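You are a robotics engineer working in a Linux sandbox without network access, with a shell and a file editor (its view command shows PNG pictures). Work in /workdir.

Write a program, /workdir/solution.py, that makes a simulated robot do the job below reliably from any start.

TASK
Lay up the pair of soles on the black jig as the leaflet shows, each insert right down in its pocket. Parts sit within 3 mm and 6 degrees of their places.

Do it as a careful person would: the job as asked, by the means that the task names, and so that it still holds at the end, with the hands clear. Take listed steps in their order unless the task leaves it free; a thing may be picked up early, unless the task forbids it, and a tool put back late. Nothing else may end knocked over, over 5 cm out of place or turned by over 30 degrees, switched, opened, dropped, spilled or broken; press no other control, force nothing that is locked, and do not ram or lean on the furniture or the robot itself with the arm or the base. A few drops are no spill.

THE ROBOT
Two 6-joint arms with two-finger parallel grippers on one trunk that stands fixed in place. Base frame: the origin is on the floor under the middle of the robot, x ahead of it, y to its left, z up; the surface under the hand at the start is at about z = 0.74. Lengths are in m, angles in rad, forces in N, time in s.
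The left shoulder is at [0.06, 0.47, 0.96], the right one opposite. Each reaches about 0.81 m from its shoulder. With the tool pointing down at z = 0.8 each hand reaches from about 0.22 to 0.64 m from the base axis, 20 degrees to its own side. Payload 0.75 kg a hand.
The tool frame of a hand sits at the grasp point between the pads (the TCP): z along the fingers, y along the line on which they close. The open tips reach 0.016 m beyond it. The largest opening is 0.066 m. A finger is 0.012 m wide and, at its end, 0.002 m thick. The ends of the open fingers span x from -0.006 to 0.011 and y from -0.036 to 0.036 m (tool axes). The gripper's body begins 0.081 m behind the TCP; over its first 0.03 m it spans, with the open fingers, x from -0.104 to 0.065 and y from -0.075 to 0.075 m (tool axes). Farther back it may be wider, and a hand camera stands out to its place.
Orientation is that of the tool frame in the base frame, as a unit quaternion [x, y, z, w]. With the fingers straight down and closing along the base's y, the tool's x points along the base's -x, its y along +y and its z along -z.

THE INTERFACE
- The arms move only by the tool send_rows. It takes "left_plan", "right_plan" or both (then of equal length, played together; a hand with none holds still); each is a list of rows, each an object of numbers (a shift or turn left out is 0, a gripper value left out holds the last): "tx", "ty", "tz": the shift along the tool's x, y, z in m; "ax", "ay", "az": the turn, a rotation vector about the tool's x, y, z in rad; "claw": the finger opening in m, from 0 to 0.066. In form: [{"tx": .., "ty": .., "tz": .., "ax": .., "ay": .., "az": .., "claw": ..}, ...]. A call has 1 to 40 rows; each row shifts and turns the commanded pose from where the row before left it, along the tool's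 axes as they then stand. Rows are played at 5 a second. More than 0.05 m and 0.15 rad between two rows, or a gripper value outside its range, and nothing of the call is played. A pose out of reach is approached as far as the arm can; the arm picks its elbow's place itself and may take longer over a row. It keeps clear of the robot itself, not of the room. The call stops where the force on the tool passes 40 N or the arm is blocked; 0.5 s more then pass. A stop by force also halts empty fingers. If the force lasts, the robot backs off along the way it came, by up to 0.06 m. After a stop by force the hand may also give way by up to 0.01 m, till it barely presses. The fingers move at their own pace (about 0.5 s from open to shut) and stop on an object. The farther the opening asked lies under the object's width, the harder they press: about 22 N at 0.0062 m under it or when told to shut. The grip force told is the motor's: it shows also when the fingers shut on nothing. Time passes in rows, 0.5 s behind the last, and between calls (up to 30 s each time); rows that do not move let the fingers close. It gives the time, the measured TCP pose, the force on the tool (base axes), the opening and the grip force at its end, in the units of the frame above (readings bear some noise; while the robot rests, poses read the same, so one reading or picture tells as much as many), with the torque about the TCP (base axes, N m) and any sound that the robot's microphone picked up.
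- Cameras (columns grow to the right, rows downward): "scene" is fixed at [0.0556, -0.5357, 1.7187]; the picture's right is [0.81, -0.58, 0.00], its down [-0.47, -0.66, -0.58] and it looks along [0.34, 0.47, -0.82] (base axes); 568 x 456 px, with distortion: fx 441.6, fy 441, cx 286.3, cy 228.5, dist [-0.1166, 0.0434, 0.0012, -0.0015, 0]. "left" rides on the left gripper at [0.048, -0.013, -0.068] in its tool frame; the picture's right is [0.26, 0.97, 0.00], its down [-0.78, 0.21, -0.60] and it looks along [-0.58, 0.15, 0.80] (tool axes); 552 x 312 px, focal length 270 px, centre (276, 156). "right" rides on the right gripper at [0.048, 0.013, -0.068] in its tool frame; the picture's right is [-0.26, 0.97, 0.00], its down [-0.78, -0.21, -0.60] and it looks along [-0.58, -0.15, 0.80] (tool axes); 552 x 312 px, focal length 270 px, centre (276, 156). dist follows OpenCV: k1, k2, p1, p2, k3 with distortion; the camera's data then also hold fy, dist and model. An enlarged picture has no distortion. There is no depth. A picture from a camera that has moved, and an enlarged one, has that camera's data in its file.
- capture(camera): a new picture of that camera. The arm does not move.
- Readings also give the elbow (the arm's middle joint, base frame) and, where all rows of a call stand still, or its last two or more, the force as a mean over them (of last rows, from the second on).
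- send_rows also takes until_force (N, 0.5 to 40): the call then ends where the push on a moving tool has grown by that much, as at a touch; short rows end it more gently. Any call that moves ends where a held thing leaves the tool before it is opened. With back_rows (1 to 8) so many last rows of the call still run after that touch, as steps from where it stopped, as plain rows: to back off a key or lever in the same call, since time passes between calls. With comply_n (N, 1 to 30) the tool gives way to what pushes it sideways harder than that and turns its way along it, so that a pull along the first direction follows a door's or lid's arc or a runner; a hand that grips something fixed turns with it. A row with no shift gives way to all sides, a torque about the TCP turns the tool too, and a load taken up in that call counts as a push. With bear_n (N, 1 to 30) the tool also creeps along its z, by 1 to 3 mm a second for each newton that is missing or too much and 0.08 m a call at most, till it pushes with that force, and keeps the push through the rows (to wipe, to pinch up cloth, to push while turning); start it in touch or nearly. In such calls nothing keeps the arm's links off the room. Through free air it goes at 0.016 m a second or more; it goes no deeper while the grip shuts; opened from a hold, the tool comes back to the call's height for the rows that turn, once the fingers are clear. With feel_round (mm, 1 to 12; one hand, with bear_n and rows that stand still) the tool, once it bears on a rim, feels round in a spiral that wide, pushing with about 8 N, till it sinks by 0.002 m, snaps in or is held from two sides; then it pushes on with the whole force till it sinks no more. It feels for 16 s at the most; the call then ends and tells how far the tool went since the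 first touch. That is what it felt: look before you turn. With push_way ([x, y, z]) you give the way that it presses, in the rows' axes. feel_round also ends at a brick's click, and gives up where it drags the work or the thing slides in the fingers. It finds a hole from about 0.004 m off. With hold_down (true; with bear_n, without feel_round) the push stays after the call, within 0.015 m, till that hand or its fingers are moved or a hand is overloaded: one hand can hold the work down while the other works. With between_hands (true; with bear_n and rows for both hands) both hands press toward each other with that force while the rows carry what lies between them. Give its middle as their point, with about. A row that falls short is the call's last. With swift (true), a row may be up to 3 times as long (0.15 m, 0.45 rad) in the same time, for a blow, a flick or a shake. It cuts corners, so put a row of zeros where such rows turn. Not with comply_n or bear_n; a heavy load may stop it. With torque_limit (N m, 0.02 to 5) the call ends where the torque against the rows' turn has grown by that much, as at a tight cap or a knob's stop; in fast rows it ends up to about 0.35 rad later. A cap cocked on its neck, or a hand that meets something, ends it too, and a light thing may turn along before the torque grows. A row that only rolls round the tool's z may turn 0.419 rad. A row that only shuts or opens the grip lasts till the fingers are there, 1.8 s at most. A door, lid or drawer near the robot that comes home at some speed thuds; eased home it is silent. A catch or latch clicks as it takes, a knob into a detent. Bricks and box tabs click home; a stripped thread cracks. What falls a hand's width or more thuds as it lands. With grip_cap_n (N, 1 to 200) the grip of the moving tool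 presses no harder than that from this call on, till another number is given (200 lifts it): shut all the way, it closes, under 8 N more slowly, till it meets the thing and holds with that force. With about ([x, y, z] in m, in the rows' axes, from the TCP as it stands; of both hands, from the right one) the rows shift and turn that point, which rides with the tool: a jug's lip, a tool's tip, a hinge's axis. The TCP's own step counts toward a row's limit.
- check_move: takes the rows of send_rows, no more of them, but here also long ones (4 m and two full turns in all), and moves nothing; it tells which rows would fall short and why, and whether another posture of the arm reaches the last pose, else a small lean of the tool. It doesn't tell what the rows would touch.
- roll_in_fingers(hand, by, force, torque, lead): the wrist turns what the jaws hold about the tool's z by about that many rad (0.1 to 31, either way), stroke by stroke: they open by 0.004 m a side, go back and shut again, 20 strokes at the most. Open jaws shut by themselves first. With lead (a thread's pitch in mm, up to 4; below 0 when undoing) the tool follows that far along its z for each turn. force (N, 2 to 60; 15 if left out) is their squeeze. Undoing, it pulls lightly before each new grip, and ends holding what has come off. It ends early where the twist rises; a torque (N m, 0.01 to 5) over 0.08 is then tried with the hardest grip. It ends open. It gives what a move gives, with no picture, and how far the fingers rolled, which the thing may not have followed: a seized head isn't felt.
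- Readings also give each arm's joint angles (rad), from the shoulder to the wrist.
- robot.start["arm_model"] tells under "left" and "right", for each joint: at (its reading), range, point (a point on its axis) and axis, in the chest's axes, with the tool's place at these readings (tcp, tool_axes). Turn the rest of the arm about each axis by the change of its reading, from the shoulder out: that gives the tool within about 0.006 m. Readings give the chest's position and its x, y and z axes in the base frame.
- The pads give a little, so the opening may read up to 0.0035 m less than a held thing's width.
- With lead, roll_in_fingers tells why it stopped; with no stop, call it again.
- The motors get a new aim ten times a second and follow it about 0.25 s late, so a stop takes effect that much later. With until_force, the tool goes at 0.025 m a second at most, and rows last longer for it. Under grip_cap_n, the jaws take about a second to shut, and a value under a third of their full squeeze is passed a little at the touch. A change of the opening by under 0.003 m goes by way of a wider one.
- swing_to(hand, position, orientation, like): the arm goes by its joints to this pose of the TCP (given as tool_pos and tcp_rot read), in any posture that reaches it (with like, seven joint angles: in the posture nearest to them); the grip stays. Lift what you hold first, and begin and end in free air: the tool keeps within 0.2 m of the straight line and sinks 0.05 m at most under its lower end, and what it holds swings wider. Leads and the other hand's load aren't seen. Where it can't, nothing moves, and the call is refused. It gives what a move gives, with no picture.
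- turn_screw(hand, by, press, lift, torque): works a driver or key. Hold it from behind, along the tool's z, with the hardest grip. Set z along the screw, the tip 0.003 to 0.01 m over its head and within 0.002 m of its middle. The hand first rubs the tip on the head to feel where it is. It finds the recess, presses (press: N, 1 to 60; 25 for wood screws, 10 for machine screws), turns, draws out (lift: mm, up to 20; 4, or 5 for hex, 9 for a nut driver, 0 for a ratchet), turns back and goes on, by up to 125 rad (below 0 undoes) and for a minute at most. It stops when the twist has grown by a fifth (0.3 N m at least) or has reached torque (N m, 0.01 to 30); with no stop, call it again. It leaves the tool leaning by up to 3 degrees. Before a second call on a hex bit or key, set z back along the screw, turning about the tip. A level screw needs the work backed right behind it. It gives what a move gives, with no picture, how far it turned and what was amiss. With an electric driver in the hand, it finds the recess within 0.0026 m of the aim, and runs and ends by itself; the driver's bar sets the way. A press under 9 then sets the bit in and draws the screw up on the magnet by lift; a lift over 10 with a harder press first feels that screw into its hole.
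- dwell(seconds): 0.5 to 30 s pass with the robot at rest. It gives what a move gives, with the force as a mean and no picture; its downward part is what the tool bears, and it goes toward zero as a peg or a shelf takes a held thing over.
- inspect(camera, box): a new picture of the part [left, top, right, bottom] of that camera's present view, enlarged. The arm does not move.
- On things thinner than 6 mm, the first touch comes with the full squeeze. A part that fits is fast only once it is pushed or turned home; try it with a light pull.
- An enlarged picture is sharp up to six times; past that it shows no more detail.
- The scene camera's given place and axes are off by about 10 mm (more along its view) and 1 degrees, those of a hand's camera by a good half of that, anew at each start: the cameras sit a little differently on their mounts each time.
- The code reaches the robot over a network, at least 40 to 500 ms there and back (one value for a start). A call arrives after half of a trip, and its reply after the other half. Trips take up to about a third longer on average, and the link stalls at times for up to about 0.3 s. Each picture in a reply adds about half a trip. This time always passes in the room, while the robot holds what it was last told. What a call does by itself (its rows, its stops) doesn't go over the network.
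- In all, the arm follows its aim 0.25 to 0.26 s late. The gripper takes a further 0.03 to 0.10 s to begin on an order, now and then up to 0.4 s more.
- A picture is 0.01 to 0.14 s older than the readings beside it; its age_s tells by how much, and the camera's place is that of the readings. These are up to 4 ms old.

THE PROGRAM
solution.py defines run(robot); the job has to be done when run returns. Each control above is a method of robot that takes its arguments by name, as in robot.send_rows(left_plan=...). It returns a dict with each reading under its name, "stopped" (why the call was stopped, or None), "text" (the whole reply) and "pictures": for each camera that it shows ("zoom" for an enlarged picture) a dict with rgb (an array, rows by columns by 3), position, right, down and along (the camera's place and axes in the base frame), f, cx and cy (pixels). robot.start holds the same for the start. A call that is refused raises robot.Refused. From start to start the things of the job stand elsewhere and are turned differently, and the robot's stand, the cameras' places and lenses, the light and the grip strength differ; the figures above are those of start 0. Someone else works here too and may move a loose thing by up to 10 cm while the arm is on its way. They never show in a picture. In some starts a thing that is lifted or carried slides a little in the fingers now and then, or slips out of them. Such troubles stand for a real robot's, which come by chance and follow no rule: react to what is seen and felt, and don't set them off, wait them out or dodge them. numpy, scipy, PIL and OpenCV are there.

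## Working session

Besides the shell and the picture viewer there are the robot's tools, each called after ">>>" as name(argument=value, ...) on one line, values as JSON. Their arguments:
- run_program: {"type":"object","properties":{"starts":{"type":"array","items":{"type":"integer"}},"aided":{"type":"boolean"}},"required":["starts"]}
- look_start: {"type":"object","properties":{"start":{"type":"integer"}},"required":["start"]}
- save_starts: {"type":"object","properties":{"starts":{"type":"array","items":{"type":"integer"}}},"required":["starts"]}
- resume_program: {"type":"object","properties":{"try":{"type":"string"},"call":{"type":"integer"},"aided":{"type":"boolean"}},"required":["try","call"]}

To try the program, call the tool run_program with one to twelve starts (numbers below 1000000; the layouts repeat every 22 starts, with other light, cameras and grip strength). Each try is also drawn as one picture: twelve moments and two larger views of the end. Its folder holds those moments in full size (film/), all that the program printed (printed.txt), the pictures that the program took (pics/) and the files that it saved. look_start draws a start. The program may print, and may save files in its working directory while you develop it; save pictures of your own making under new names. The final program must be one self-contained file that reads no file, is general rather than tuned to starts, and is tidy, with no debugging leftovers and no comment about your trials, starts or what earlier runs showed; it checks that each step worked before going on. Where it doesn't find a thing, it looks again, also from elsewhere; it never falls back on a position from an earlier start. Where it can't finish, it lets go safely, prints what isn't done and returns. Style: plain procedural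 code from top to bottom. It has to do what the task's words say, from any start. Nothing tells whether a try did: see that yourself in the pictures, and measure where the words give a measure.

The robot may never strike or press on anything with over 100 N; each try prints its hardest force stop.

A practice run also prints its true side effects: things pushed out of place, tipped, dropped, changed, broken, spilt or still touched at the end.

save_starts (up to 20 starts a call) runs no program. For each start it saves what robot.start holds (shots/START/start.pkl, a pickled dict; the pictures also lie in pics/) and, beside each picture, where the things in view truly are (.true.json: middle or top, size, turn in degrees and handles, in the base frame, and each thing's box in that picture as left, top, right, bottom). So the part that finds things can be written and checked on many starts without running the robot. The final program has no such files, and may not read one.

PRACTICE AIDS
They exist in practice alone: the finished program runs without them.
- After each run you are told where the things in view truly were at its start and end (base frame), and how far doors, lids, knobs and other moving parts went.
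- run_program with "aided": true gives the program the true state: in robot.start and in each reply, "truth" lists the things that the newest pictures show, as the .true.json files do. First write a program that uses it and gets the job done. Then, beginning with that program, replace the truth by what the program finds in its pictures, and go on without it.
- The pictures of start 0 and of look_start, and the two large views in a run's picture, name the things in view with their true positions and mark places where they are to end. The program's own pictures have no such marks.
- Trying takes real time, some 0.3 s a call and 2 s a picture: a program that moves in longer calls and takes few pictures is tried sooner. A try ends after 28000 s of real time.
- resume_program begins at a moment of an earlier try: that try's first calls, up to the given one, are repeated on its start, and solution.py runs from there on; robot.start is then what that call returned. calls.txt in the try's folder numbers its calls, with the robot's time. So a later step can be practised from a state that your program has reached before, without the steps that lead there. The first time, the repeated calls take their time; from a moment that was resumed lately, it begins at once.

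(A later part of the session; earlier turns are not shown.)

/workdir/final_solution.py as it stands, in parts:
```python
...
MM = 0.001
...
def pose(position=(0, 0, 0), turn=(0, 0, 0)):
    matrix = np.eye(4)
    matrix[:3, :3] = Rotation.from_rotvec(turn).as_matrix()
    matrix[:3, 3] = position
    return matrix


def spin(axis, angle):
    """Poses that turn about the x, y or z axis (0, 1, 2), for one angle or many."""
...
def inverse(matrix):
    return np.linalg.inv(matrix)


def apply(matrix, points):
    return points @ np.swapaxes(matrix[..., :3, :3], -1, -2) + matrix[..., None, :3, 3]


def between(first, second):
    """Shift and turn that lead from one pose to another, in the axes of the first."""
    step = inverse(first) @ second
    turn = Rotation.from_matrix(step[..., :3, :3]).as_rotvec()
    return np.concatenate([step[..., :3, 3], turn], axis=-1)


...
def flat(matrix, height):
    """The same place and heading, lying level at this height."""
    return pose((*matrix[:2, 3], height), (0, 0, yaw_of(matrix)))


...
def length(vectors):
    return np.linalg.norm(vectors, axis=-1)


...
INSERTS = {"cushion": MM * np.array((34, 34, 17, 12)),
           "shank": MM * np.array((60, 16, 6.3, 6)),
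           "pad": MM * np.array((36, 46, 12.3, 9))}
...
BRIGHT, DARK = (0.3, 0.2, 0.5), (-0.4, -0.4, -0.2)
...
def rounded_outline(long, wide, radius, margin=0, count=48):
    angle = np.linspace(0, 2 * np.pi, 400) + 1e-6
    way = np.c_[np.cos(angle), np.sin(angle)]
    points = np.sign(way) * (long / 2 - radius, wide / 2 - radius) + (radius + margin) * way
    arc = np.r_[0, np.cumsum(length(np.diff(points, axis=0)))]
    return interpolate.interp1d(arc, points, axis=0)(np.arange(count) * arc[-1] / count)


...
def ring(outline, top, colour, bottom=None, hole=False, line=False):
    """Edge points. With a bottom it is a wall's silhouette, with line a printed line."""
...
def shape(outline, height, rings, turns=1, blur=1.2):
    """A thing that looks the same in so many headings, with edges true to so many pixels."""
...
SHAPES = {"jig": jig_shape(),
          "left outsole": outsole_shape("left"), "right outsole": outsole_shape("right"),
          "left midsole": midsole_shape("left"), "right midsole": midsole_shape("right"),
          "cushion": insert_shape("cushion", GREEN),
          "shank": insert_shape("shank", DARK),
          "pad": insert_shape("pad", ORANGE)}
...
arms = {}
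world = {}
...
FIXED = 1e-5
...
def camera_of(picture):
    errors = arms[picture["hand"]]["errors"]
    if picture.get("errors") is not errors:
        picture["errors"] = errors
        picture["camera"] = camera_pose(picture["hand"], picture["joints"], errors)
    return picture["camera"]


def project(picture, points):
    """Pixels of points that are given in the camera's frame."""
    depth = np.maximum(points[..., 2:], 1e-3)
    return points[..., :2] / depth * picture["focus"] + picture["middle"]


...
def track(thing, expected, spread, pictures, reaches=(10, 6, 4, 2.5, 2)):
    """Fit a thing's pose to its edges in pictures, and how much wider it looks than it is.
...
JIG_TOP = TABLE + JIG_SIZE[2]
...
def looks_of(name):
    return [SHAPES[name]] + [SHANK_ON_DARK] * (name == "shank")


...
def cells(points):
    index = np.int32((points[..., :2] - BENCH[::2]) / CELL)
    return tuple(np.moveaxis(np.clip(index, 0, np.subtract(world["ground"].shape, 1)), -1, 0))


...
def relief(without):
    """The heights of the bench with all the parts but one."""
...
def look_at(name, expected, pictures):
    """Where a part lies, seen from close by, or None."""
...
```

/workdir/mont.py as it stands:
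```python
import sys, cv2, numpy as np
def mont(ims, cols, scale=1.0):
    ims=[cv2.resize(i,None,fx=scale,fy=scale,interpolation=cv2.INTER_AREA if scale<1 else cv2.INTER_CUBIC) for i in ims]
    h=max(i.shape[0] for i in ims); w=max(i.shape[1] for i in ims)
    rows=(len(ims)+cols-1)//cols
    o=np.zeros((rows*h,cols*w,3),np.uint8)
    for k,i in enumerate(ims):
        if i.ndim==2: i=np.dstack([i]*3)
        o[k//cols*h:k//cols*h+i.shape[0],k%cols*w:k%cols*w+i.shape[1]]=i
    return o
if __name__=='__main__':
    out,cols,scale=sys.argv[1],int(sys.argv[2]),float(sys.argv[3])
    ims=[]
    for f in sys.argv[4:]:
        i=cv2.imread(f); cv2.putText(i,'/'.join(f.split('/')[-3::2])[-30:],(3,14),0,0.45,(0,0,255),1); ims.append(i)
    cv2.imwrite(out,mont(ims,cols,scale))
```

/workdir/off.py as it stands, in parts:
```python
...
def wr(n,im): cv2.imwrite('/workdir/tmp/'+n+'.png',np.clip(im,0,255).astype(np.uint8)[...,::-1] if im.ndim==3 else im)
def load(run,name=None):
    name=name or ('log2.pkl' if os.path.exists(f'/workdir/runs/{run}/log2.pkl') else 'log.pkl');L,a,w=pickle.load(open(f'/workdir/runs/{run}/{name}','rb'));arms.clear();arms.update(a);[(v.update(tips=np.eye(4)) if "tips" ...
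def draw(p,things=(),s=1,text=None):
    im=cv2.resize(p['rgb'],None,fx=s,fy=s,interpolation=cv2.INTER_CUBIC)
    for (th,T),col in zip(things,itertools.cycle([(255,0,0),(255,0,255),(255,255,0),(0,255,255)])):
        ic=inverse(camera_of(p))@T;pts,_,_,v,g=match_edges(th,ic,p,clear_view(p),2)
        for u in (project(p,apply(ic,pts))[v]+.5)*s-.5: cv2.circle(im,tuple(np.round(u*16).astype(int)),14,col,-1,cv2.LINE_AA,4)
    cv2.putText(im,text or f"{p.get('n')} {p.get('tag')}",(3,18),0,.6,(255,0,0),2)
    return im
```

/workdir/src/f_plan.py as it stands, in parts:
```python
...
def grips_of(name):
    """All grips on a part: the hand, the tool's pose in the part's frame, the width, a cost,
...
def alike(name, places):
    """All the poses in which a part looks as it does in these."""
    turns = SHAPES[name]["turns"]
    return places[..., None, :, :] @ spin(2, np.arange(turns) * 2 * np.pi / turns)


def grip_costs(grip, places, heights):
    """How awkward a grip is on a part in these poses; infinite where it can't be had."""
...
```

```bash
cd /workdir && cat > t41.py <<'EOF'
import pickle,glob,os,numpy as np,sys
for d in sorted(glob.glob('runs/0[12]*_start*')):
    f=d+'/log.pkl'
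    if not os.path.exists(f) or int(d[5:8])<17: continue
    try: L,a,w=pickle.load(open(f,'rb'))
    except Exception as e: print(d,e); continue
    last={}
    print(d,len(L))
    prev=None
    for p in L:
        T=p.get('truth')
        if not T: continue
        if prev is not None:
            pT=prev['truth']
            for t in pT:
                same=[u for u in T if u['name']==t['name']]
                if len(same)!=len([u for u in pT if u['name']==t['name']]): continue
                u=min(same,key=lambda u:np.linalg.norm(np.subtract(u['centre'],t['centre'])))
                dd=np.linalg.norm(np.subtract(u['centre'],t['centre'])); dy=(u.get('yaw',0)-t.get('yaw',0)+180)%360-180
                if (dd>0.008 or abs(dy)>12) and not p['load'] and not prev['load']:
                    print('   ',prev['n'],prev['tag'],'->',p['n'],p['tag'],t['name'],t['centre'],u['centre'],round(dd,3),'dyaw',dy)
        prev=p
EOF
python t41.py 2>&1 | cut -c1-170 | head -120
```

```text
runs/017_start0 110
runs/017_start1 157
    115 take near -> 125 take far right-foot outsole [0.513, 0.025, 0.769] [0.515, 0.013, 0.767] 0.012 dyaw -2.0
    616 take near -> 628 take far left-foot midsole [0.482, 0.009, 0.768] [0.361, 0.362, 0.962] 0.421 dyaw -1.0
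    616 take near -> 628 take far heel cushion [0.402, 0.011, 0.773] [0.4, -0.114, 0.773] 0.125 dyaw -41.0
    616 take near -> 628 take far arch shank [0.464, 0.016, 0.778] [0.461, -0.119, 0.773] 0.135 dyaw -180.0
    630 take near -> 633 find left-foot midsole [0.361, 0.363, 0.962] [0.398, 0.028, 0.931] 0.338 dyaw -49.0
    630 take near -> 633 find heel cushion [0.287, 0.366, 0.989] [0.349, 0.089, 0.919] 0.292 dyaw -48.0
    630 take near -> 633 find arch shank [0.347, 0.367, 0.976] [0.389, 0.046, 0.937] 0.326 dyaw -48.0
    633 find -> 636 find left-foot midsole [0.398, 0.028, 0.931] [0.494, 0.072, 0.936] 0.106 dyaw 0.0
    633 find -> 636 find heel cushion [0.349, 0.089, 0.919] [0.443, 0.133, 0.935] 0.105 dyaw 5.0
    633 find -> 636 find arch shank [0.389, 0.046, 0.937] [0.486, 0.089, 0.945] 0.106 dyaw 6.0
    636 find -> 639 take far left-foot midsole [0.494, 0.072, 0.936] [0.449, -0.029, 0.834] 0.15 dyaw 13.0
    636 find -> 639 take far heel cushion [0.443, 0.133, 0.935] [0.388, 0.02, 0.844] 0.155 dyaw 10.0
    636 find -> 639 take far arch shank [0.486, 0.089, 0.945] [0.443, -0.01, 0.845] 0.147 dyaw 4.0
    639 take far -> 641 take near left-foot midsole [0.449, -0.029, 0.834] [0.434, -0.067, 0.787] 0.062 dyaw 0.0
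    639 take far -> 641 take near heel cushion [0.388, 0.02, 0.844] [0.372, -0.018, 0.793] 0.066 dyaw 0.0
    639 take far -> 641 take near arch shank [0.443, -0.01, 0.845] [0.427, -0.048, 0.797] 0.063 dyaw 0.0
    641 take near -> 645 find left-foot midsole [0.434, -0.067, 0.787] [0.364, 0.363, 0.963] 0.47 dyaw 36.0
    641 take near -> 645 find heel cushion [0.372, -0.018, 0.793] [0.4, -0.114, 0.773] 0.102 dyaw -7.0
    641 take near -> 645 find arch shank [0.427, -0.048, 0.797] [0.461, -0.119, 0.773] 0.082 dyaw -141.0
    648 find -> 651 take far left-foot midsole [0.364, 0.363, 0.963] [0.323, 0.071, 0.837] 0.321 dyaw -116.0
    648 find -> 651 take far heel cushion [0.287, 0.367, 0.983] [0.361, 0.141, 0.838] 0.279 dyaw -117.0
    648 find -> 651 take far arch shank [0.349, 0.375, 0.976] [0.337, 0.084, 0.846] 0.319 dyaw -115.0
    651 take far -> 654 find left-foot midsole [0.323, 0.071, 0.837] [0.32, 0.04, 0.932] 0.1 dyaw 61.0
    651 take far -> 654 find heel cushion [0.361, 0.141, 0.838] [0.277, 0.106, 0.924] 0.125 dyaw 62.0
    651 take far -> 654 find arch shank [0.337, 0.084, 0.846] [0.316, 0.06, 0.938] 0.097 dyaw 60.0
    654 find -> 657 find left-foot midsole [0.32, 0.04, 0.932] [0.41, 0.08, 0.938] 0.099 dyaw 0.0
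    654 find -> 657 find heel cushion [0.277, 0.106, 0.924] [0.366, 0.146, 0.937] 0.098 dyaw 1.0
    654 find -> 657 find arch shank [0.316, 0.06, 0.938] [0.406, 0.099, 0.946] 0.098 dyaw 0.0
    657 find -> 660 take far left-foot midsole [0.41, 0.08, 0.938] [0.364, 0.023, 0.824] 0.136 dyaw 3.0
    657 find -> 660 take far heel cushion [0.366, 0.146, 0.937] [0.319, 0.087, 0.834] 0.128 dyaw 1.0
    657 find -> 660 take far arch shank [0.406, 0.099, 0.946] [0.36, 0.041, 0.834] 0.134 dyaw 4.0
    660 take far -> 663 find left-foot midsole [0.364, 0.023, 0.824] [0.302, -0.009, 0.925] 0.123 dyaw -24.0
    660 take far -> 663 find heel cushion [0.319, 0.087, 0.834] [0.286, 0.068, 0.926] 0.1 dyaw -24.0
    660 take far -> 663 find arch shank [0.36, 0.041, 0.834] [0.305, 0.01, 0.933] 0.117 dyaw -24.0
    663 find -> 665 find left-foot midsole [0.302, -0.009, 0.925] [0.388, 0.04, 0.93] 0.099 dyaw 17.0
    663 find -> 665 find heel cushion [0.286, 0.068, 0.926] [0.35, 0.11, 0.929] 0.077 dyaw 17.0
    663 find -> 665 find arch shank [0.305, 0.01, 0.933] [0.386, 0.06, 0.938] 0.095 dyaw 17.0
    665 find -> 669 take far left-foot midsole [0.388, 0.04, 0.93] [0.366, 0.363, 0.962] 0.325 dyaw 59.0
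    665 find -> 669 take far heel cushion [0.35, 0.11, 0.929] [0.289, 0.366, 0.981] 0.268 dyaw 60.0
    665 find -> 669 take far arch shank [0.386, 0.06, 0.938] [0.461, -0.119, 0.773] 0.255 dyaw -119.0
    674 find -> 677 take far left-foot midsole [0.366, 0.363, 0.962] [0.307, -0.051, 0.837] 0.436 dyaw -99.0
    674 find -> 677 take far heel cushion [0.289, 0.366, 0.981] [0.322, 0.026, 0.837] 0.371 dyaw -99.0
    674 find -> 677 take far arch shank [0.35, 0.371, 0.974] [0.318, -0.035, 0.845] 0.427 dyaw -99.0
    677 take far -> 681 find left-foot midsole [0.307, -0.051, 0.837] [0.365, 0.363, 0.962] 0.436 dyaw 99.0
    677 take far -> 681 find heel cushion [0.322, 0.026, 0.837] [0.4, -0.114, 0.773] 0.173 dyaw 56.0
    677 take far -> 681 find arch shank [0.318, -0.035, 0.845] [0.461, -0.119, 0.773] 0.181 dyaw -79.0
runs/017_start3 147
runs/018_start1 32
runs/019_start1 26
runs/021_start0 75
runs/022_start1 112
runs/022_start2 177
    325 take far -> 327 take near heel cushion [0.326, 0.108, 0.746] [0.366, 0.074, 0.746] 0.052 dyaw -3.0
runs/022_start3 151
    178 take far -> 180 take near right-foot outsole [0.499, 0.022, 0.761] [0.489, -0.033, 0.761] 0.056 dyaw 0.0
    295 take near -> 308 find left-foot outsole [0.528, 0.009, 0.765] [0.509, 0.095, 0.758] 0.088 dyaw 4.0
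runs/022_start5 295
    71 take far -> 73 take near arch shank [0.468, -0.126, 0.755] [0.469, -0.03, 0.755] 0.096 dyaw 14.0
    536 take near -> 544 take far arch shank [0.466, -0.128, 0.778] [0.472, -0.118, 0.775] 0.012 dyaw 1.0
    584 take far -> 587 find parts bin [0.801, 0.375, 0.802] [0.773, 0.371, 0.802] 0.028 dyaw 6.0
    954 take near -> 964 take far arch shank [0.495, -0.108, 0.776] [0.501, -0.115, 0.776] 0.009 dyaw -6.0
    966 take near -> 976 take far arch shank [0.501, -0.115, 0.776] [0.523, -0.114, 0.773] 0.022 dyaw 18.0
runs/023_start10 137
runs/023_start4 121
runs/023_start5 117
    187 take near -> 199 find right-foot midsole [0.537, -0.464, 0.752] [0.543, -0.443, 0.752] 0.022 dyaw 1.0
runs/023_start9 146
runs/024_start22 147
runs/024_start24 112
runs/024_start25 138
    72 take near -> 83 take far arch shank [0.547, -0.057, 0.755] [0.571, 0.028, 0.755] 0.088 dyaw -134.0
    486 take near -> 496 take far forefoot pad [0.351, -0.287, 0.744] [0.341, -0.302, 0.744] 0.018 dyaw -2.0
runs/024_start6 121
runs/024_start7 233
runs/024_start8 134
    569 take near -> 579 take far forefoot pad [0.305, -0.317, 0.744] [0.306, -0.24, 0.744] 0.077 dyaw -61.0
runs/025_start22 5
```

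```bash
cd /workdir && for d in runs/022_* runs/024_*; do echo $d; grep -E "CHECK (left|right) (out|mid)sole|^[0-9.]+   in |CHECK (cushion|shank|pad)|NOT HELD|DROPPED|blocked|hemmed" $d/notes.txt | awk '/  in /{line=$0; next} /CHECK (left|right)/{sub(/^[0-9.]+ +in /,"",line); print "   ",$3,$4,"side",$6,"up",$8,"|",line; next} /CHECK/{match($0,/out [-0-9.]+/); o=substr($0,RSTART,RLENGTH); match($0,/proud [-0-9.]+/); p=substr($0,RSTART,RLENGTH); printf "    [%s %s %s %s]\n",$3,$4,o,p; next} {print "   ",$0}' | cut -c1-120; done 2>&1 | grep -v "^    \[" | head -150
```

```text
runs/022_start1
    right outsole side 1.9 up 2.0 | [ 0.2613  0.7132  0.8562  6.6247 -7.2607 -3.2355] depth 0.0
    left outsole side 1.8 up 2.4 | [  0.6363   0.9401   3.8382 -20.8618 -12.7918  18.0154] depth 0.0
    right midsole side 1.3 up 0.7 | [ 0.3989 -0.1536  2.5706 -0.3548 -0.0367  0.999 ] depth 2.1
    left midsole side 2.0 up 0.7 | [ 1.748  -0.9113  4.8407  9.2949 -8.5132 -3.4544] depth 2.7
runs/022_start2
    316.1   blocked [ 3.7317 -1.3609  0.2856]
    330.7   blocked [ 3.4846 -0.7367  1.0905]
    346.1   blocked [ 3.7085 -1.0541  1.9964]
    right outsole side 0.4 up 2.0 | [ 1.008   0.2856  5.7334  7.2063 -3.3195 -4.6309] depth 0.0
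    left outsole side 1.6 up 1.6 | [-0.7394  0.0678 -0.279   2.8492  7.1339  0.3924] depth 0.0
    right midsole side 1.5 up 0.2 | [ 1.751  -1.6656  4.5432 -3.7284 -0.3972 -1.6144] depth 2.1
    left midsole side 1.1 up -0.3 | [ 0.6644 -1.4342  4.9642 -0.077  -0.9322 -4.2906] depth 2.6
runs/022_start3
    307.3   NOT HELD 0.0002
    right outsole side 1.3 up 1.7 | [ -0.2157  -0.0943   5.32     1.0147 -10.3293  -4.2866] depth 0.0
    left outsole side 3.4 up 8.6 | [ 0.0506 -0.1254  6.4543  0.218  -6.0649  0.4198] depth 0.0
    609.1   DROPPED 0.0
    left outsole side 0.8 up 0.3 | [ 0.3908  1.607   4.6606 -1.5184 -3.2315 10.1268] depth 0.0
    right midsole side 1.2 up 1.5 | [  1.4983  -1.1598   7.7747   1.8983 -14.8483  -5.0316] depth 0.1
    left midsole side 1.1 up 1.0 | [  0.7796  -0.482    5.1964   6.1422 -11.3374  -2.8528] depth 2.3
runs/022_start5
    right outsole side 1.0 up 2.0 | [-1.1067  0.1147  0.2862 -4.111   4.2025 -1.5027] depth 0.0
    left outsole side 1.3 up 2.3 | [  0.8435  -0.7585   1.3055 -11.5121  -6.466    1.8047] depth 0.0
    right midsole side 1.1 up 9.5 | [-0.0138  0.281   3.0488 -0.6123 -3.0462  0.4182] depth 0.5
    right midsole side 1.6 up 0.3 | [ 0.0681  0.3336  2.914   6.1897 -4.1255 -1.2337] depth 0.0
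    627.4   NOT HELD 0.056
    right midsole side 2.0 up 1.3 | [  0.6253   1.5391   9.7961   5.0755 -17.2664  -5.72  ] depth 0.0
    left midsole side 1.6 up 1.9 | [  0.5231   0.8701   6.6418   7.5959 -14.1291  -4.7997] depth 1.3
    1096.6   blocked [ -9.408   -0.8723 -26.5136]
    1740.1   NOT HELD 0.0001
    right midsole side 1.7 up 0.5 | [ 1.7376  0.5482  5.5595  5.5513 -4.584   6.0752] depth 3.7
    1842.2   NOT HELD 0.0
    1977.6   NOT HELD 0.0
    2001.9   NOT HELD 0.0
    2024.3   NOT HELD 0.0002
    2051.1   NOT HELD 0.0
    2072.4   NOT HELD 0.0
    2097.0   NOT HELD 0.0002
    2120.9   NOT HELD 0.0002
runs/024_start22
    right outsole side 2.4 up 7.3 | [ 0.8779  0.4886  4.6546 -0.7152 -7.509  -5.4416] depth 0.0
    right outsole side 1.8 up 4.8 | [ 0.5251 -0.4043  5.1533 -0.4726  0.4898 -4.4209] depth 0.0
    right outsole side 2.0 up 5.0 | [  1.0991  -0.0918   5.664   -3.9696 -10.1727  -4.4166] depth 0.0
    right outsole side 1.9 up 1.9 | [-0.5787 -0.9827  2.0868 -3.1228 -2.2521 -4.5479] depth 0.0
    left outsole side 2.9 up 8.4 | [ 1.0968 -0.5467  6.1215 -5.0421 -6.2941  8.8889] depth 0.0
    left outsole side 1.8 up 1.9 | [  2.5737   0.0816   4.5687 -11.7965 -15.7418   3.0144] depth 0.0
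    721.5   NOT HELD 0.0554
    748.1   NOT HELD 0.0561
runs/024_start24
    right outsole side 0.6 up 1.6 | [-0.0248 -0.4384  1.2161 -1.102   0.6402 -2.9154] depth 0.0
    left outsole side 2.3 up 2.2 | [ 1.3721 -0.0272  6.4851  8.1763  0.6997  5.8345] depth 0.0
    right midsole side 0.9 up 1.3 | [ 2.5389 -0.4902 10.8713 -6.2533 -8.6107  7.4198] depth 1.6
    left midsole side 1.6 up 0.3 | [ 1.0907 -0.9338  7.2607 -0.8125 -7.0765 -4.5876] depth 3.6
runs/024_start25
    198.5   NOT HELD 0.0001
    right outsole side 0.9 up 1.5 | [-0.0575  1.0607  0.9326 10.3301 -2.1406 -0.0119] depth 0.0
    left outsole side 1.0 up 5.4 | [-0.9958 -2.0763  2.472   4.6403 -0.4765  6.7914] depth 0.0
    left outsole side 9.9 up 8.3 | [ 1.6732 -2.9002  5.8643 -8.5645 -6.1586  1.0796] depth 0.0
    left outsole side 1.6 up 1.2 | [-0.1486  0.5773  5.9424 11.7694 -0.529   1.1749] depth 0.0
    right midsole side 0.6 up 0.9 | [  1.8815   0.6583   7.7672   7.9379 -10.7583  -3.7375] depth 5.1
    left midsole side 0.6 up -0.0 | [  1.9362   0.7844   6.3424   1.9958 -13.3593  12.3412] depth 1.4
    872.2   hemmed in 18.0
    886.1   NOT HELD 0.0051
runs/024_start6
    right outsole side 1.5 up 5.2 | [ 0.4331 -0.5885  2.1023 -5.6373 -3.2704 -5.7015] depth 0.0
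    right outsole side 1.3 up 1.6 | [ 0.1603 -0.1314  3.9156 -5.0465 -4.6604  2.7509] depth 0.0
    left outsole side 0.8 up 2.9 | [ 0.1577  0.8102  1.1634  3.5885 -6.8003  0.8512] depth 0.0
    right midsole side 1.1 up 0.6 | [ 1.3825 -0.089  11.5782 -3.2011 -9.9179 -2.4875] depth 1.2
    left midsole side 2.4 up 0.5 | [  1.5929  -0.7359   4.1516  -2.3016 -15.8884  -3.679 ] depth 1.1
runs/024_start7
runs/024_start8
    right outsole side 0.9 up 2.0 | [-0.5059  0.4324  2.0566  0.2745  0.2277 -2.9302] depth 0.0
    left outsole side 1.0 up 2.3 | [ 0.3624 -1.9174  4.8267 -2.6721 -9.2316 -4.3323] depth 0.0
    right midsole side 1.7 up 10.2 | [  0.6584   0.5669   4.1454   3.1356 -10.4711   6.3406] depth 0.0
    right midsole side 0.9 up 0.8 | [-0.5648  0.9919  3.719  -5.6408  0.3471 -1.5396] depth 0.8
    left midsole side 1.1 up 9.3 | [-0.1132  0.5998  3.6987  3.1179 -6.6815 -4.9563] depth 1.6
    left midsole side 0.9 up 1.5 | [ 0.9611 -1.664   1.8606  0.7294 -5.2234  0.5025] depth 0.0
    1056.6   NOT HELD 0.0
```

```bash
cd /workdir && grep -B6 -A12 "NOT HELD" runs/024_start8/notes.txt | sed 's/np.float64//g' | cut -c1-170; cat > t42.py <<'EOF'
from off import *
L=load('024_start25')
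ims=[]
for i,p in enumerate(L):
    if 477<p['n']<500 or 68<p['n']<85:
        print(i,p['n'],p['tag'],[(t['name'][:14],t['centre'],t.get('yaw'),t.get('tilt'),t.get('foot_top_z')) for t in p['truth'] if t['name'].startswith('arch')])
        ims.append(draw(p))
L=load('024_start8')
for i,p in enumerate(L):
    if 565<p['n']<581: ims.append(draw(p))
wr('m',mont(ims,3,0.9))
EOF
python t42.py
```

```text
1025.6 CHECKPOINT 564 left pad
1025.6 plan pad right cost 9.8 take 3.1 lean 0.70 True [0.5826 0.0158 0.7634] 0.0
1044.7   look pad 1 [((1.0), (0.69), True), ((1.0), (0.69), True)]
1047.8   look pad 2 [((1.0), (1.69), True), ((1.0), (1.69), True), ((1.0), (1.69), True)]
1047.8     seen [-1.3108 -0.9102  0.3799  0.      0.     15.9703] z 0.7404
1056.6   gripped [-2.8368 -0.1731 -0.4874] [-1.1549  0.3216 -0.8737] width 0.0 of 48.8
1056.6   NOT HELD 0.0
1060.2 plan pad right cost 9.2 take 2.5 lean 0.70 True [0.5826 0.0158 0.7634] 0.0
1076.1   look pad 1 [((0.06), (1.0), True)]
1096.2 likeliest pad [0.95, 0.62, 0.3, 0.21] [array([ 0.3104, -0.2369,  0.74  ])]
1096.2 plan pad right cost 9.4 take 2.7 lean 0.70 True [0.5826 0.0158 0.7634] 0.0
1110.5   look pad 1 [((1.0), (0.67), True), ((1.0), (0.67), True)]
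1113.0   look pad 2 [((0.99), (1.69), True), ((0.99), (1.69), True), ((0.99), (1.69), True)]
1113.0     seen [ 0.7905 -0.6588 -0.6933 -0.     -0.     -5.6738] z 0.7393
1121.4   gripped [-1.4273 -0.3071 -0.7595] [-1.528  -0.3108 -0.9643] width 47.5 of 48.8
1131.0   held fit 1.00 seen 0.81 [-0.2889 -0.5353 -0.0057 -0.     -0.     -8.6111]
1133.5   held fit 1.00 seen 0.81 [-0.1004  0.2331 -0.0203 -0.     -0.     -7.7158]
1133.5   seat fit 1.00 seen 0.48 [-0.2529  0.0147 -0.0001  0.      0.      0.0182]
1137.9   over [ -1.5688  -1.0774   8.9137 -14.9065  11.398    1.5197]
32 70 take far [('arch shank', [0.547, -0.057, 0.755], 154.0, 0, [0.752, 0.758]), ('arch shank', [0.344, -0.252, 0.749], -39.0, 21, [0.739, 0.758])]
33 72 take near [('arch shank', [0.547, -0.057, 0.755], 154.0, 0, [0.752, 0.758]), ('arch shank', [0.344, -0.252, 0.749], -39.0, 21, [0.739, 0.758])]
34 83 take far [('arch shank', [0.571, 0.028, 0.755], 20.0, 0, [0.752, 0.758]), ('arch shank', [0.344, -0.252, 0.749], -39.0, 21, [0.739, 0.758])]
103 480 take far [('arch shank', [0.379, 0.107, 0.743], 31.0, 0, [0.74, 0.746]), ('arch shank', [0.344, -0.252, 0.749], -39.0, 21, [0.739, 0.758])]
104 482 take near [('arch shank', [0.379, 0.107, 0.743], 31.0, 0, [0.74, 0.746]), ('arch shank', [0.344, -0.252, 0.749], -39.0, 21, [0.739, 0.758])]
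105 484 take far [('arch shank', [0.379, 0.107, 0.743], 31.0, 0, [0.74, 0.746]), ('arch shank', [0.344, -0.252, 0.749], -39.0, 21, [0.739, 0.758])]
106 486 take near [('arch shank', [0.379, 0.107, 0.743], 31.0, 0, [0.74, 0.746]), ('arch shank', [0.344, -0.252, 0.749], -39.0, 21, [0.739, 0.758])]
107 496 take far [('arch shank', [0.379, 0.107, 0.743], 31.0, 0, [0.74, 0.746]), ('arch shank', [0.342, -0.255, 0.748], -39.0, 90, [0.74, 0.756])]
108 498 find [('arch shank', [0.379, 0.107, 0.743], 31.0, 0, [0.74, 0.746]), ('arch shank', [0.342, -0.255, 0.748], -39.0, 90, [0.74, 0.756])]
```

View /workdir/tmp/m.png

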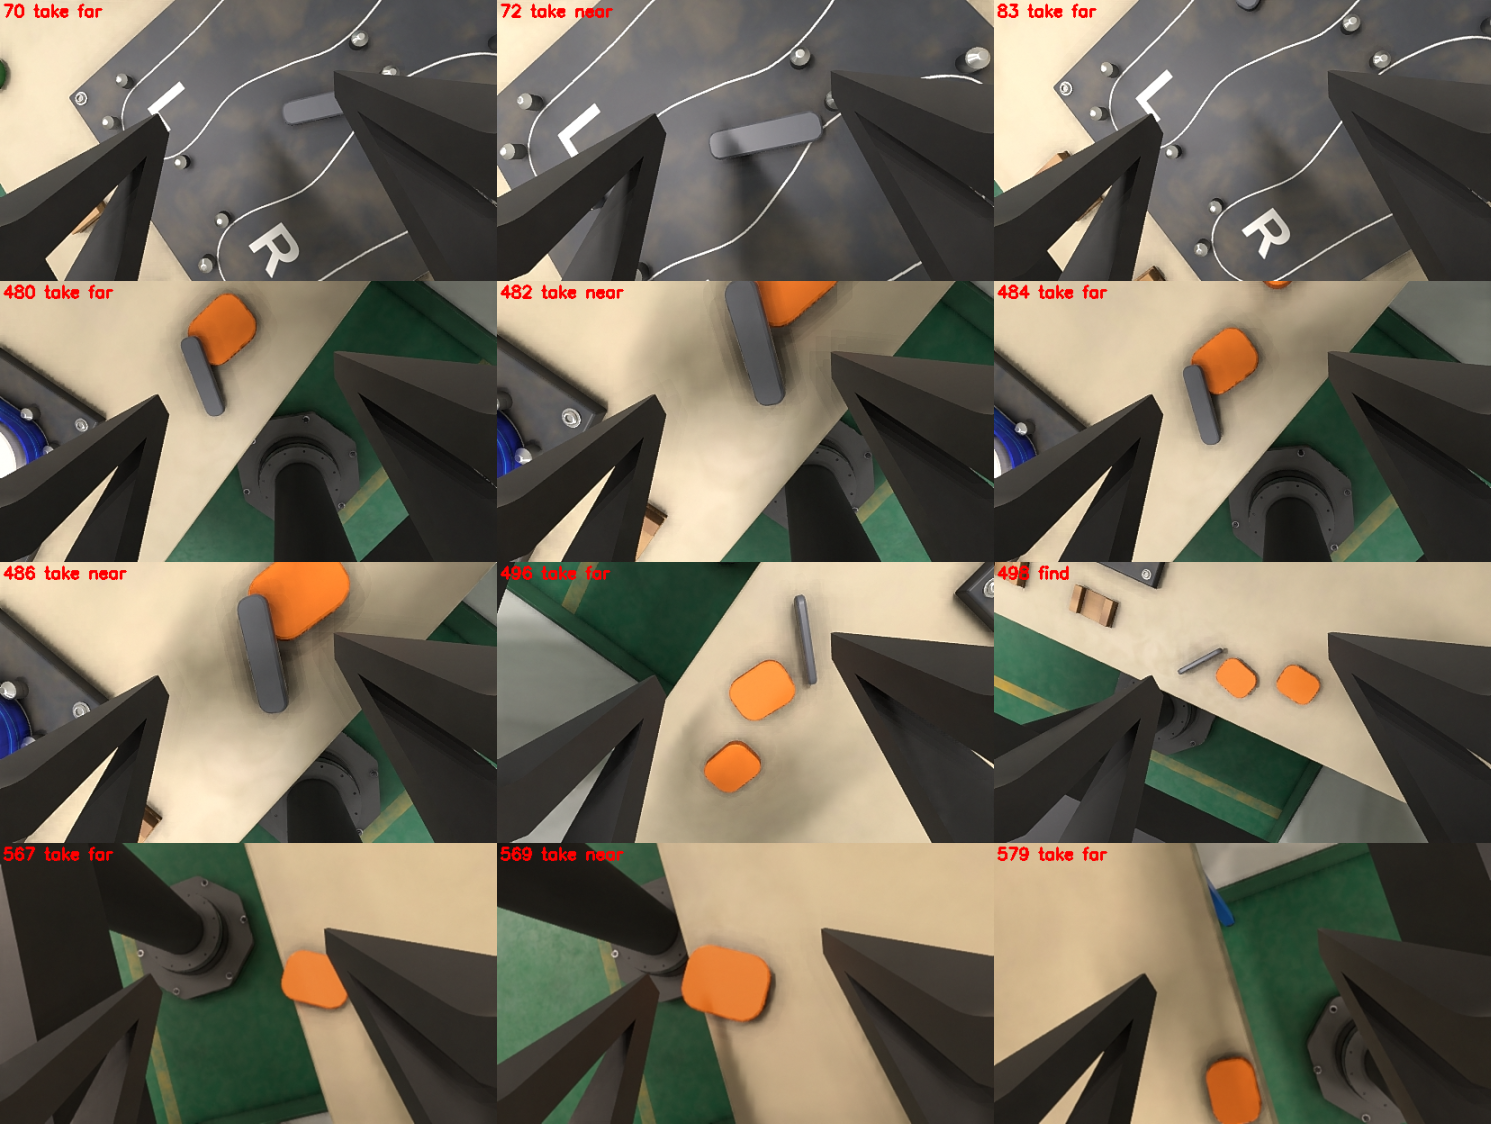

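```bash
cd /workdir && cp -r src src_v6 && cat > t43.py <<'EOF'
from off import *
L=load('024_start25')
ims=[]
for i in (103,104,105,106):
    p=L[i]
    c=apply(inverse(camera_of(p)),np.array([[0.345,-0.2597,0.749]]));u=project(p,c)[0]
    x,y=int(u[0]),int(u[1])
    im=cv2.copyMakeBorder(p['rgb'],90,90,90,90,0)[y:y+180,x+30:x+150]
    ims.append(cv2.resize(np.clip((im/255.)**0.6*300,0,255).astype(np.uint8),None,fx=3,fy=3,interpolation=cv2.INTER_CUBIC))
wr('m',mont(ims,4,1))
exp=pose((0.3451,-0.2597,0.744),(0,0,np.radians(-39)))
for roll in (FIXED,0.1,0.4):
  for wid in (0.0002,0.0005):
    for pics in ([103,104],[105,106],[103,104,105,106]):
        sp=np.array((0.02,0.02,0.008,roll,0.15,0.3,wid))
        out=[]
        for th in looks_of('shank'):
            f=track(th,exp,sp,[L[i] for i in pics],(20,14,10,6,4,2.5,2))
            out.append(f"{f['fit']:.2f} {between(flat(exp,0.74),f['pose'])*1000}")
        print(roll,wid,pics,*out)
EOF
python t43.py | cut -c1-220
```

```text
1e-05 0.0002 [103, 104] 0.80 [   2.2068    0.7758    3.8576    0.0001 -119.3991  -13.454 ] 0.74 [   2.4051    1.0492    6.0523   -0.0696 -159.0697  -30.5538]
1e-05 0.0002 [105, 106] 0.84 [   2.3769    0.4618    4.0972    0.0007 -117.0793  -11.3368] 0.74 [   2.3057    1.2517    4.3178   -0.0048 -188.0522  -48.2903]
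1e-05 0.0002 [103, 104, 105, 106] 0.82 [   2.31      0.6384    3.9377    0.0012 -124.2898  -13.6004] 0.73 [   2.3379    1.1874    5.0127    0.0107 -196.7987  -44.9548]
1e-05 0.0005 [103, 104] 0.79 [   2.2126    0.7823    3.7706   -0.0001 -120.0475  -13.3573] 0.71 [   2.4276    0.9022    6.289    -0.0392 -146.2792  -23.2441]
1e-05 0.0005 [105, 106] 0.84 [   2.3898    0.4846    3.8897   -0.0038 -118.3188  -11.3799] 0.73 [   2.2973    1.0268    4.9547   -0.0064 -172.4288  -40.1657]
1e-05 0.0005 [103, 104, 105, 106] 0.82 [   2.3062    0.6449    3.8434   -0.001  -125.4296  -13.366 ] 0.72 [   2.3411    1.0016    5.4269   -0.0487 -183.1497  -35.8823]
0.1 0.0002 [103, 104] 0.80 [   2.212     0.7352    3.8851   -8.8818 -119.4603  -14.2097] 0.73 [   2.3318    1.2566    5.0702  -22.6694 -172.1986  -50.2744]
0.1 0.0002 [105, 106] 0.84 [   2.3798    0.433     4.0776   -6.9096 -116.6572  -11.8311] 0.73 [   2.3337    0.9145    4.4521  -43.4403 -183.4783  -48.7429]
0.1 0.0002 [103, 104, 105, 106] 0.82 [   2.3133    0.536     3.985   -22.0752 -123.5223  -15.0935] 0.72 [   2.3587    0.8579    4.6098  -64.5194 -196.2948  -51.8442]
0.1 0.0005 [103, 104] 0.79 [   2.22      0.7203    3.7927  -13.9204 -120.4556  -14.509 ] 0.68 [   2.423     0.8703    6.1462  -14.8205 -148.1161  -26.1501]
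0.1 0.0005 [105, 106] 0.84 [   2.3864    0.4042    3.9054  -17.625  -117.4794  -12.2575] 0.73 [   2.3293    0.955     4.7598  -24.0922 -178.3728  -45.3314]
0.1 0.0005 [103, 104, 105, 106] 0.82 [   2.3155    0.5065    3.8639  -31.93   -125.2862  -15.8992] 0.73 [   2.3571    0.8968    5.0405  -35.9403 -189.407   -44.205 ]
0.4 0.0002 [103, 104] 0.79 [   2.2043    0.6975    3.8553  -20.6467 -118.1883  -14.6536] 0.71 [   2.4512   -0.1178    4.1227 -225.5126 -163.4069  -50.838 ]
0.4 0.0002 [105, 106] 0.84 [   2.3774    0.3856    4.0889  -18.5883 -116.2815  -12.7277] 0.72 [   2.4174   -0.1028    3.9342 -198.75   -177.3042  -54.2185]
0.4 0.0002 [103, 104, 105, 106] 0.82 [   2.3155    0.4184    4.0395  -49.313  -122.7507  -17.2304] 0.72 [   2.4388   -0.1647    4.0678 -218.2729 -183.5762  -55.1333]
0.4 0.0005 [103, 104] 0.79 [   2.2268    0.6203    3.7769  -38.2471 -119.4416  -16.1854] 0.68 [   2.4591   -0.0629    4.5164 -202.5589 -164.4296  -47.1937]
0.4 0.0005 [105, 106] 0.84 [   2.3829    0.2592    3.8849  -54.3256 -117.3937  -15.11  ] 0.72 [   2.4211   -0.1455    3.7902 -212.8336 -179.6253  -57.5494]
0.4 0.0005 [103, 104, 105, 106] 0.82 [   2.3146    0.3801    3.8073  -70.3601 -123.385   -19.008 ] 0.73 [   2.4552   -0.393     3.5179 -275.5379 -190.0984  -64.7255]
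```

View /workdir/tmp/m.png

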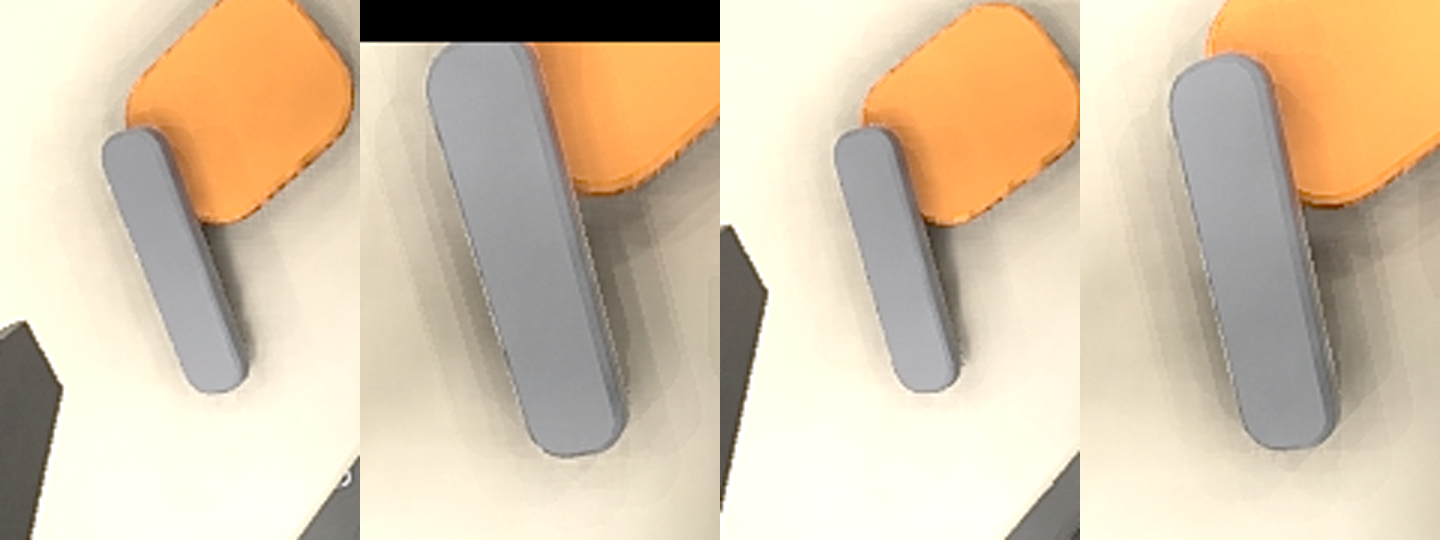

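```bash
cd /workdir && cat > t44.py <<'EOF'
from off import *
size=INSERTS['shank'][:3]
def mk(inner,outer=True,blur=1.2):
    rings=[]
    if outer: rings.append(ring(rounded_outline(*size,margin=-0.1*MM),5*MM,DARK,bottom=1*MM))
    if inner: rings.append(ring(rounded_outline(*size,margin=-1*MM),6*MM,BRIGHT))
    return shape(rounded_outline(*size),6*MM,rings,2,blur)
def test(run,sets,exp):
    L=load(run)
    for pics in sets:
      P=[L[i] for i in pics]
      print(run,pics,[(t['centre'],t.get('yaw'),t.get('tilt'),t.get('foot_top_z')) for t in P[0]['truth'] if t['name'].startswith('arch') and length(np.subtract(t['centre'][:2],exp[:2,3]))<0.03])
      base=look_at('shank',exp,P)
      for nm,th in (('sil',mk(0)),('both',mk(1))):
        for r0 in (-0.5,-0.25,0,0.25,0.5):
            st=base@pose((0,0,3*MM))@spin(0,r0)@pose((0,0,-3*MM))
            f=track(th,st,np.array((0.005,0.005,0.004,0.3,0.15,0.1,0.0003)),P,(5,4,3,2,2,2))
            print('  ',nm,r0,f"{f['fit']:.2f} {between(flat(exp,0.74),f['pose'])*1000}")
test('024_start25',([103,104],[105,106]),pose((0.3451,-0.2597,0.744),(0,0,np.radians(-39))))
EOF
python t44.py | cut -c1-220
```

```text
024_start25 [103, 104] [([0.344, -0.252, 0.749], -39.0, 21, [0.739, 0.758])]
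  look shank 2 [(np.float64(0.79), np.float64(1.92), True), (np.float64(0.79), np.float64(1.92), True), (np.float64(0.79), np.float64(1.92), True)]
   sil -0.5 0.79 [   2.1192   -0.1463    5.6178 -343.8714 -137.0471  -40.3817]
   sil -0.25 0.80 [   2.1037   -0.0843    5.5562 -317.6124 -136.7125  -37.902 ]
   sil 0 0.82 [   1.9619    0.1562    5.2775 -225.552  -142.7305  -31.9486]
   sil 0.25 0.78 [   2.1699    1.5299    5.2162  224.0537 -143.68      1.0285]
   sil 0.5 0.79 [   2.1245    2.0995    4.4599  438.1159 -157.4321   14.0305]
   both -0.5 0.75 [   2.1946    0.3401    5.0365 -115.1914 -137.8499  -23.6845]
   both -0.25 0.75 [   2.1993    0.365     5.0742 -108.8293 -139.3764  -23.7787]
   both 0 0.77 [   2.188     0.4115    5.1485  -98.0791 -145.238   -24.2361]
   both 0.25 0.76 [   2.1896    0.4432    5.1697  -91.2164 -147.5521  -24.5209]
   both 0.5 0.75 [   2.1942    0.4674    5.13    -86.4187 -146.8147  -24.4021]
024_start25 [105, 106] [([0.344, -0.252, 0.749], -39.0, 21, [0.739, 0.758])]
  look shank 2 [(np.float64(0.84), np.float64(2.0), True), (np.float64(0.84), np.float64(2.0), True), (np.float64(0.84), np.float64(2.0), True)]
   sil -0.5 0.79 [   2.1286   -0.4084    5.6075 -358.962  -129.1592  -38.8225]
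   sil -0.25 0.78 [   2.1367   -0.3706    5.5904 -333.1722 -128.4225  -35.6472]
   sil 0 0.77 [   2.1428   -0.3259    5.5672 -298.3229 -125.5547  -30.6005]
   sil 0.25 0.76 [   2.1987    1.6305    5.7948  414.3095 -135.1628   16.7709]
   sil 0.5 0.78 [   2.148     1.7488    6.1624  459.9823 -145.2698   19.9319]
   both -0.5 0.77 [   2.2767    0.1933    4.9268 -105.5629 -150.2433  -28.8661]
   both -0.25 0.76 [   2.2773    0.2224    4.9499  -98.975  -152.3437  -28.9627]
   both 0 0.76 [   2.2776    0.2515    4.9737  -92.3305 -154.366   -28.9838]
   both 0.25 0.77 [   2.278     0.2811    5.005   -85.2966 -156.3487  -29.0023]
   both 0.5 0.77 [   2.2879    0.3098    5.0142  -78.6168 -158.9699  -28.8268]
```

```bash
cd /workdir && cat > t45.py <<'EOF'
from off import *
import time
L=load('024_start7','state68.pkl') if 0 else None
a,w=pickle.load(open('runs/024_start7/state68.pkl','rb'));arms.update(a);world.update(w)
part=[p for p in world['parts'] if p['name']=='shank'][0]
heights=np.maximum(relief(part),world['clutter']);wider=ndimage.maximum_filter(heights,3)
grips=[g for g in grips_of('shank') if g['hold'][2]==0]
def twisted(g,t):
    m=pose((*g['hold'][1],0));s=m@spin(2,t)@inverse(m)
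    return dict(g,tool=s@g['tool'],width=g['width']/np.cos(t)+0.012*abs(np.tan(t)))
xs=np.arange(0.50,0.66,0.02);ys=np.arange(-0.15,0.07,0.02);yaws=np.arange(12)*np.pi/12
P=np.array([[[pose((x,y,JIG_TOP),(0,0,w)) for w in yaws] for y in ys] for x in xs])
S=alike('shank',P)
pts=SHAPES['shank']['surface'][::7]
valid=(world['ground'][cells(apply(P,pts))]<JIG_TOP+0.001).all(-1)
for tw in ([0],[0,-.35,.35,-.7,.7],[0,-.35,.35,-.7,.7,-1,1]):
    c=np.full(P.shape[:3],np.inf)
    for g in grips:
        for t in tw:
            if abs(g['hold'][1][0])+8e-3*abs(np.tan(t))+5e-3/np.cos(t)>0.025: continue
            c=np.minimum(c,grip_costs(twisted(g,t),S,wider).min(-1))
    print(tw,'inf',(np.isinf(c)&valid).sum(),'>6',((c>6)&valid).sum(),'of',valid.sum())
    print(np.c_[np.round(xs*1000).astype(int),((c>8)&valid).sum(-1)])
EOF
time python t45.py
```

```text
[0] inf 212 >6 217 of 822
[[500   0   0   0   0   0   0   0   2   1   0   0]
 [520   0   0   0   0   0   1   2   2   2   2   0]
 [540   0   0   2   1   1   1   1   2   2   1   1]
 [560   1   2   2   2   2   1   0   1   1   0   1]
 [580   0   1   3   2   0   0   0   1   3   1   0]
 [600   3   4   4   0   2   1   4   4   5   5   3]
 [620   4   5   2   4   3   6   8   4   4   7   6]
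 [640   3   0   0   0   2   8   4   0   0   0   5]
 [660   3   3   1   5   7  10   7   3   2   7   8]]
[0, -0.35, 0.35, -0.7, 0.7] inf 69 >6 75 of 822
[[500   0   0   0   0   0   0   0   0   0   0   0]
 [520   0   0   0   0   0   0   0   0   0   0   0]
 [540   0   0   0   0   0   0   0   0   0   0   0]
 [560   0   0   0   0   0   0   0   0   0   0   0]
 [580   0   0   0   0   0   0   0   0   0   0   0]
 [600   0   0   0   0   0   0   1   0   0   2   1]
 [620   0   0   0   1   0   2   4   2   1   4   2]
 [640   0   0   0   0   1   4   3   0   0   0   3]
 [660   0   1   0   2   4   8   7   3   2   7   7]]
[0, -0.35, 0.35, -0.7, 0.7, -1, 1] inf 49 >6 52 of 822
[[500   0   0   0   0   0   0   0   0   0   0   0]
 [520   0   0   0   0   0   0   0   0   0   0   0]
 [540   0   0   0   0   0   0   0   0   0   0   0]
 [560   0   0   0   0   0   0   0   0   0   0   0]
 [580   0   0   0   0   0   0   0   0   0   0   0]
 [600   0   0   0   0   0   0   0   0   0   0   0]
 [620   0   0   0   0   0   1   2   1   0   2   0]
 [640   0   0   0   0   0   2   3   0   0   0   2]
 [660   0   0   0   1   2   8   7   3   2   7   7]]
real	0m7.681s
user	0m7.677s
sys	0m0.176s
```

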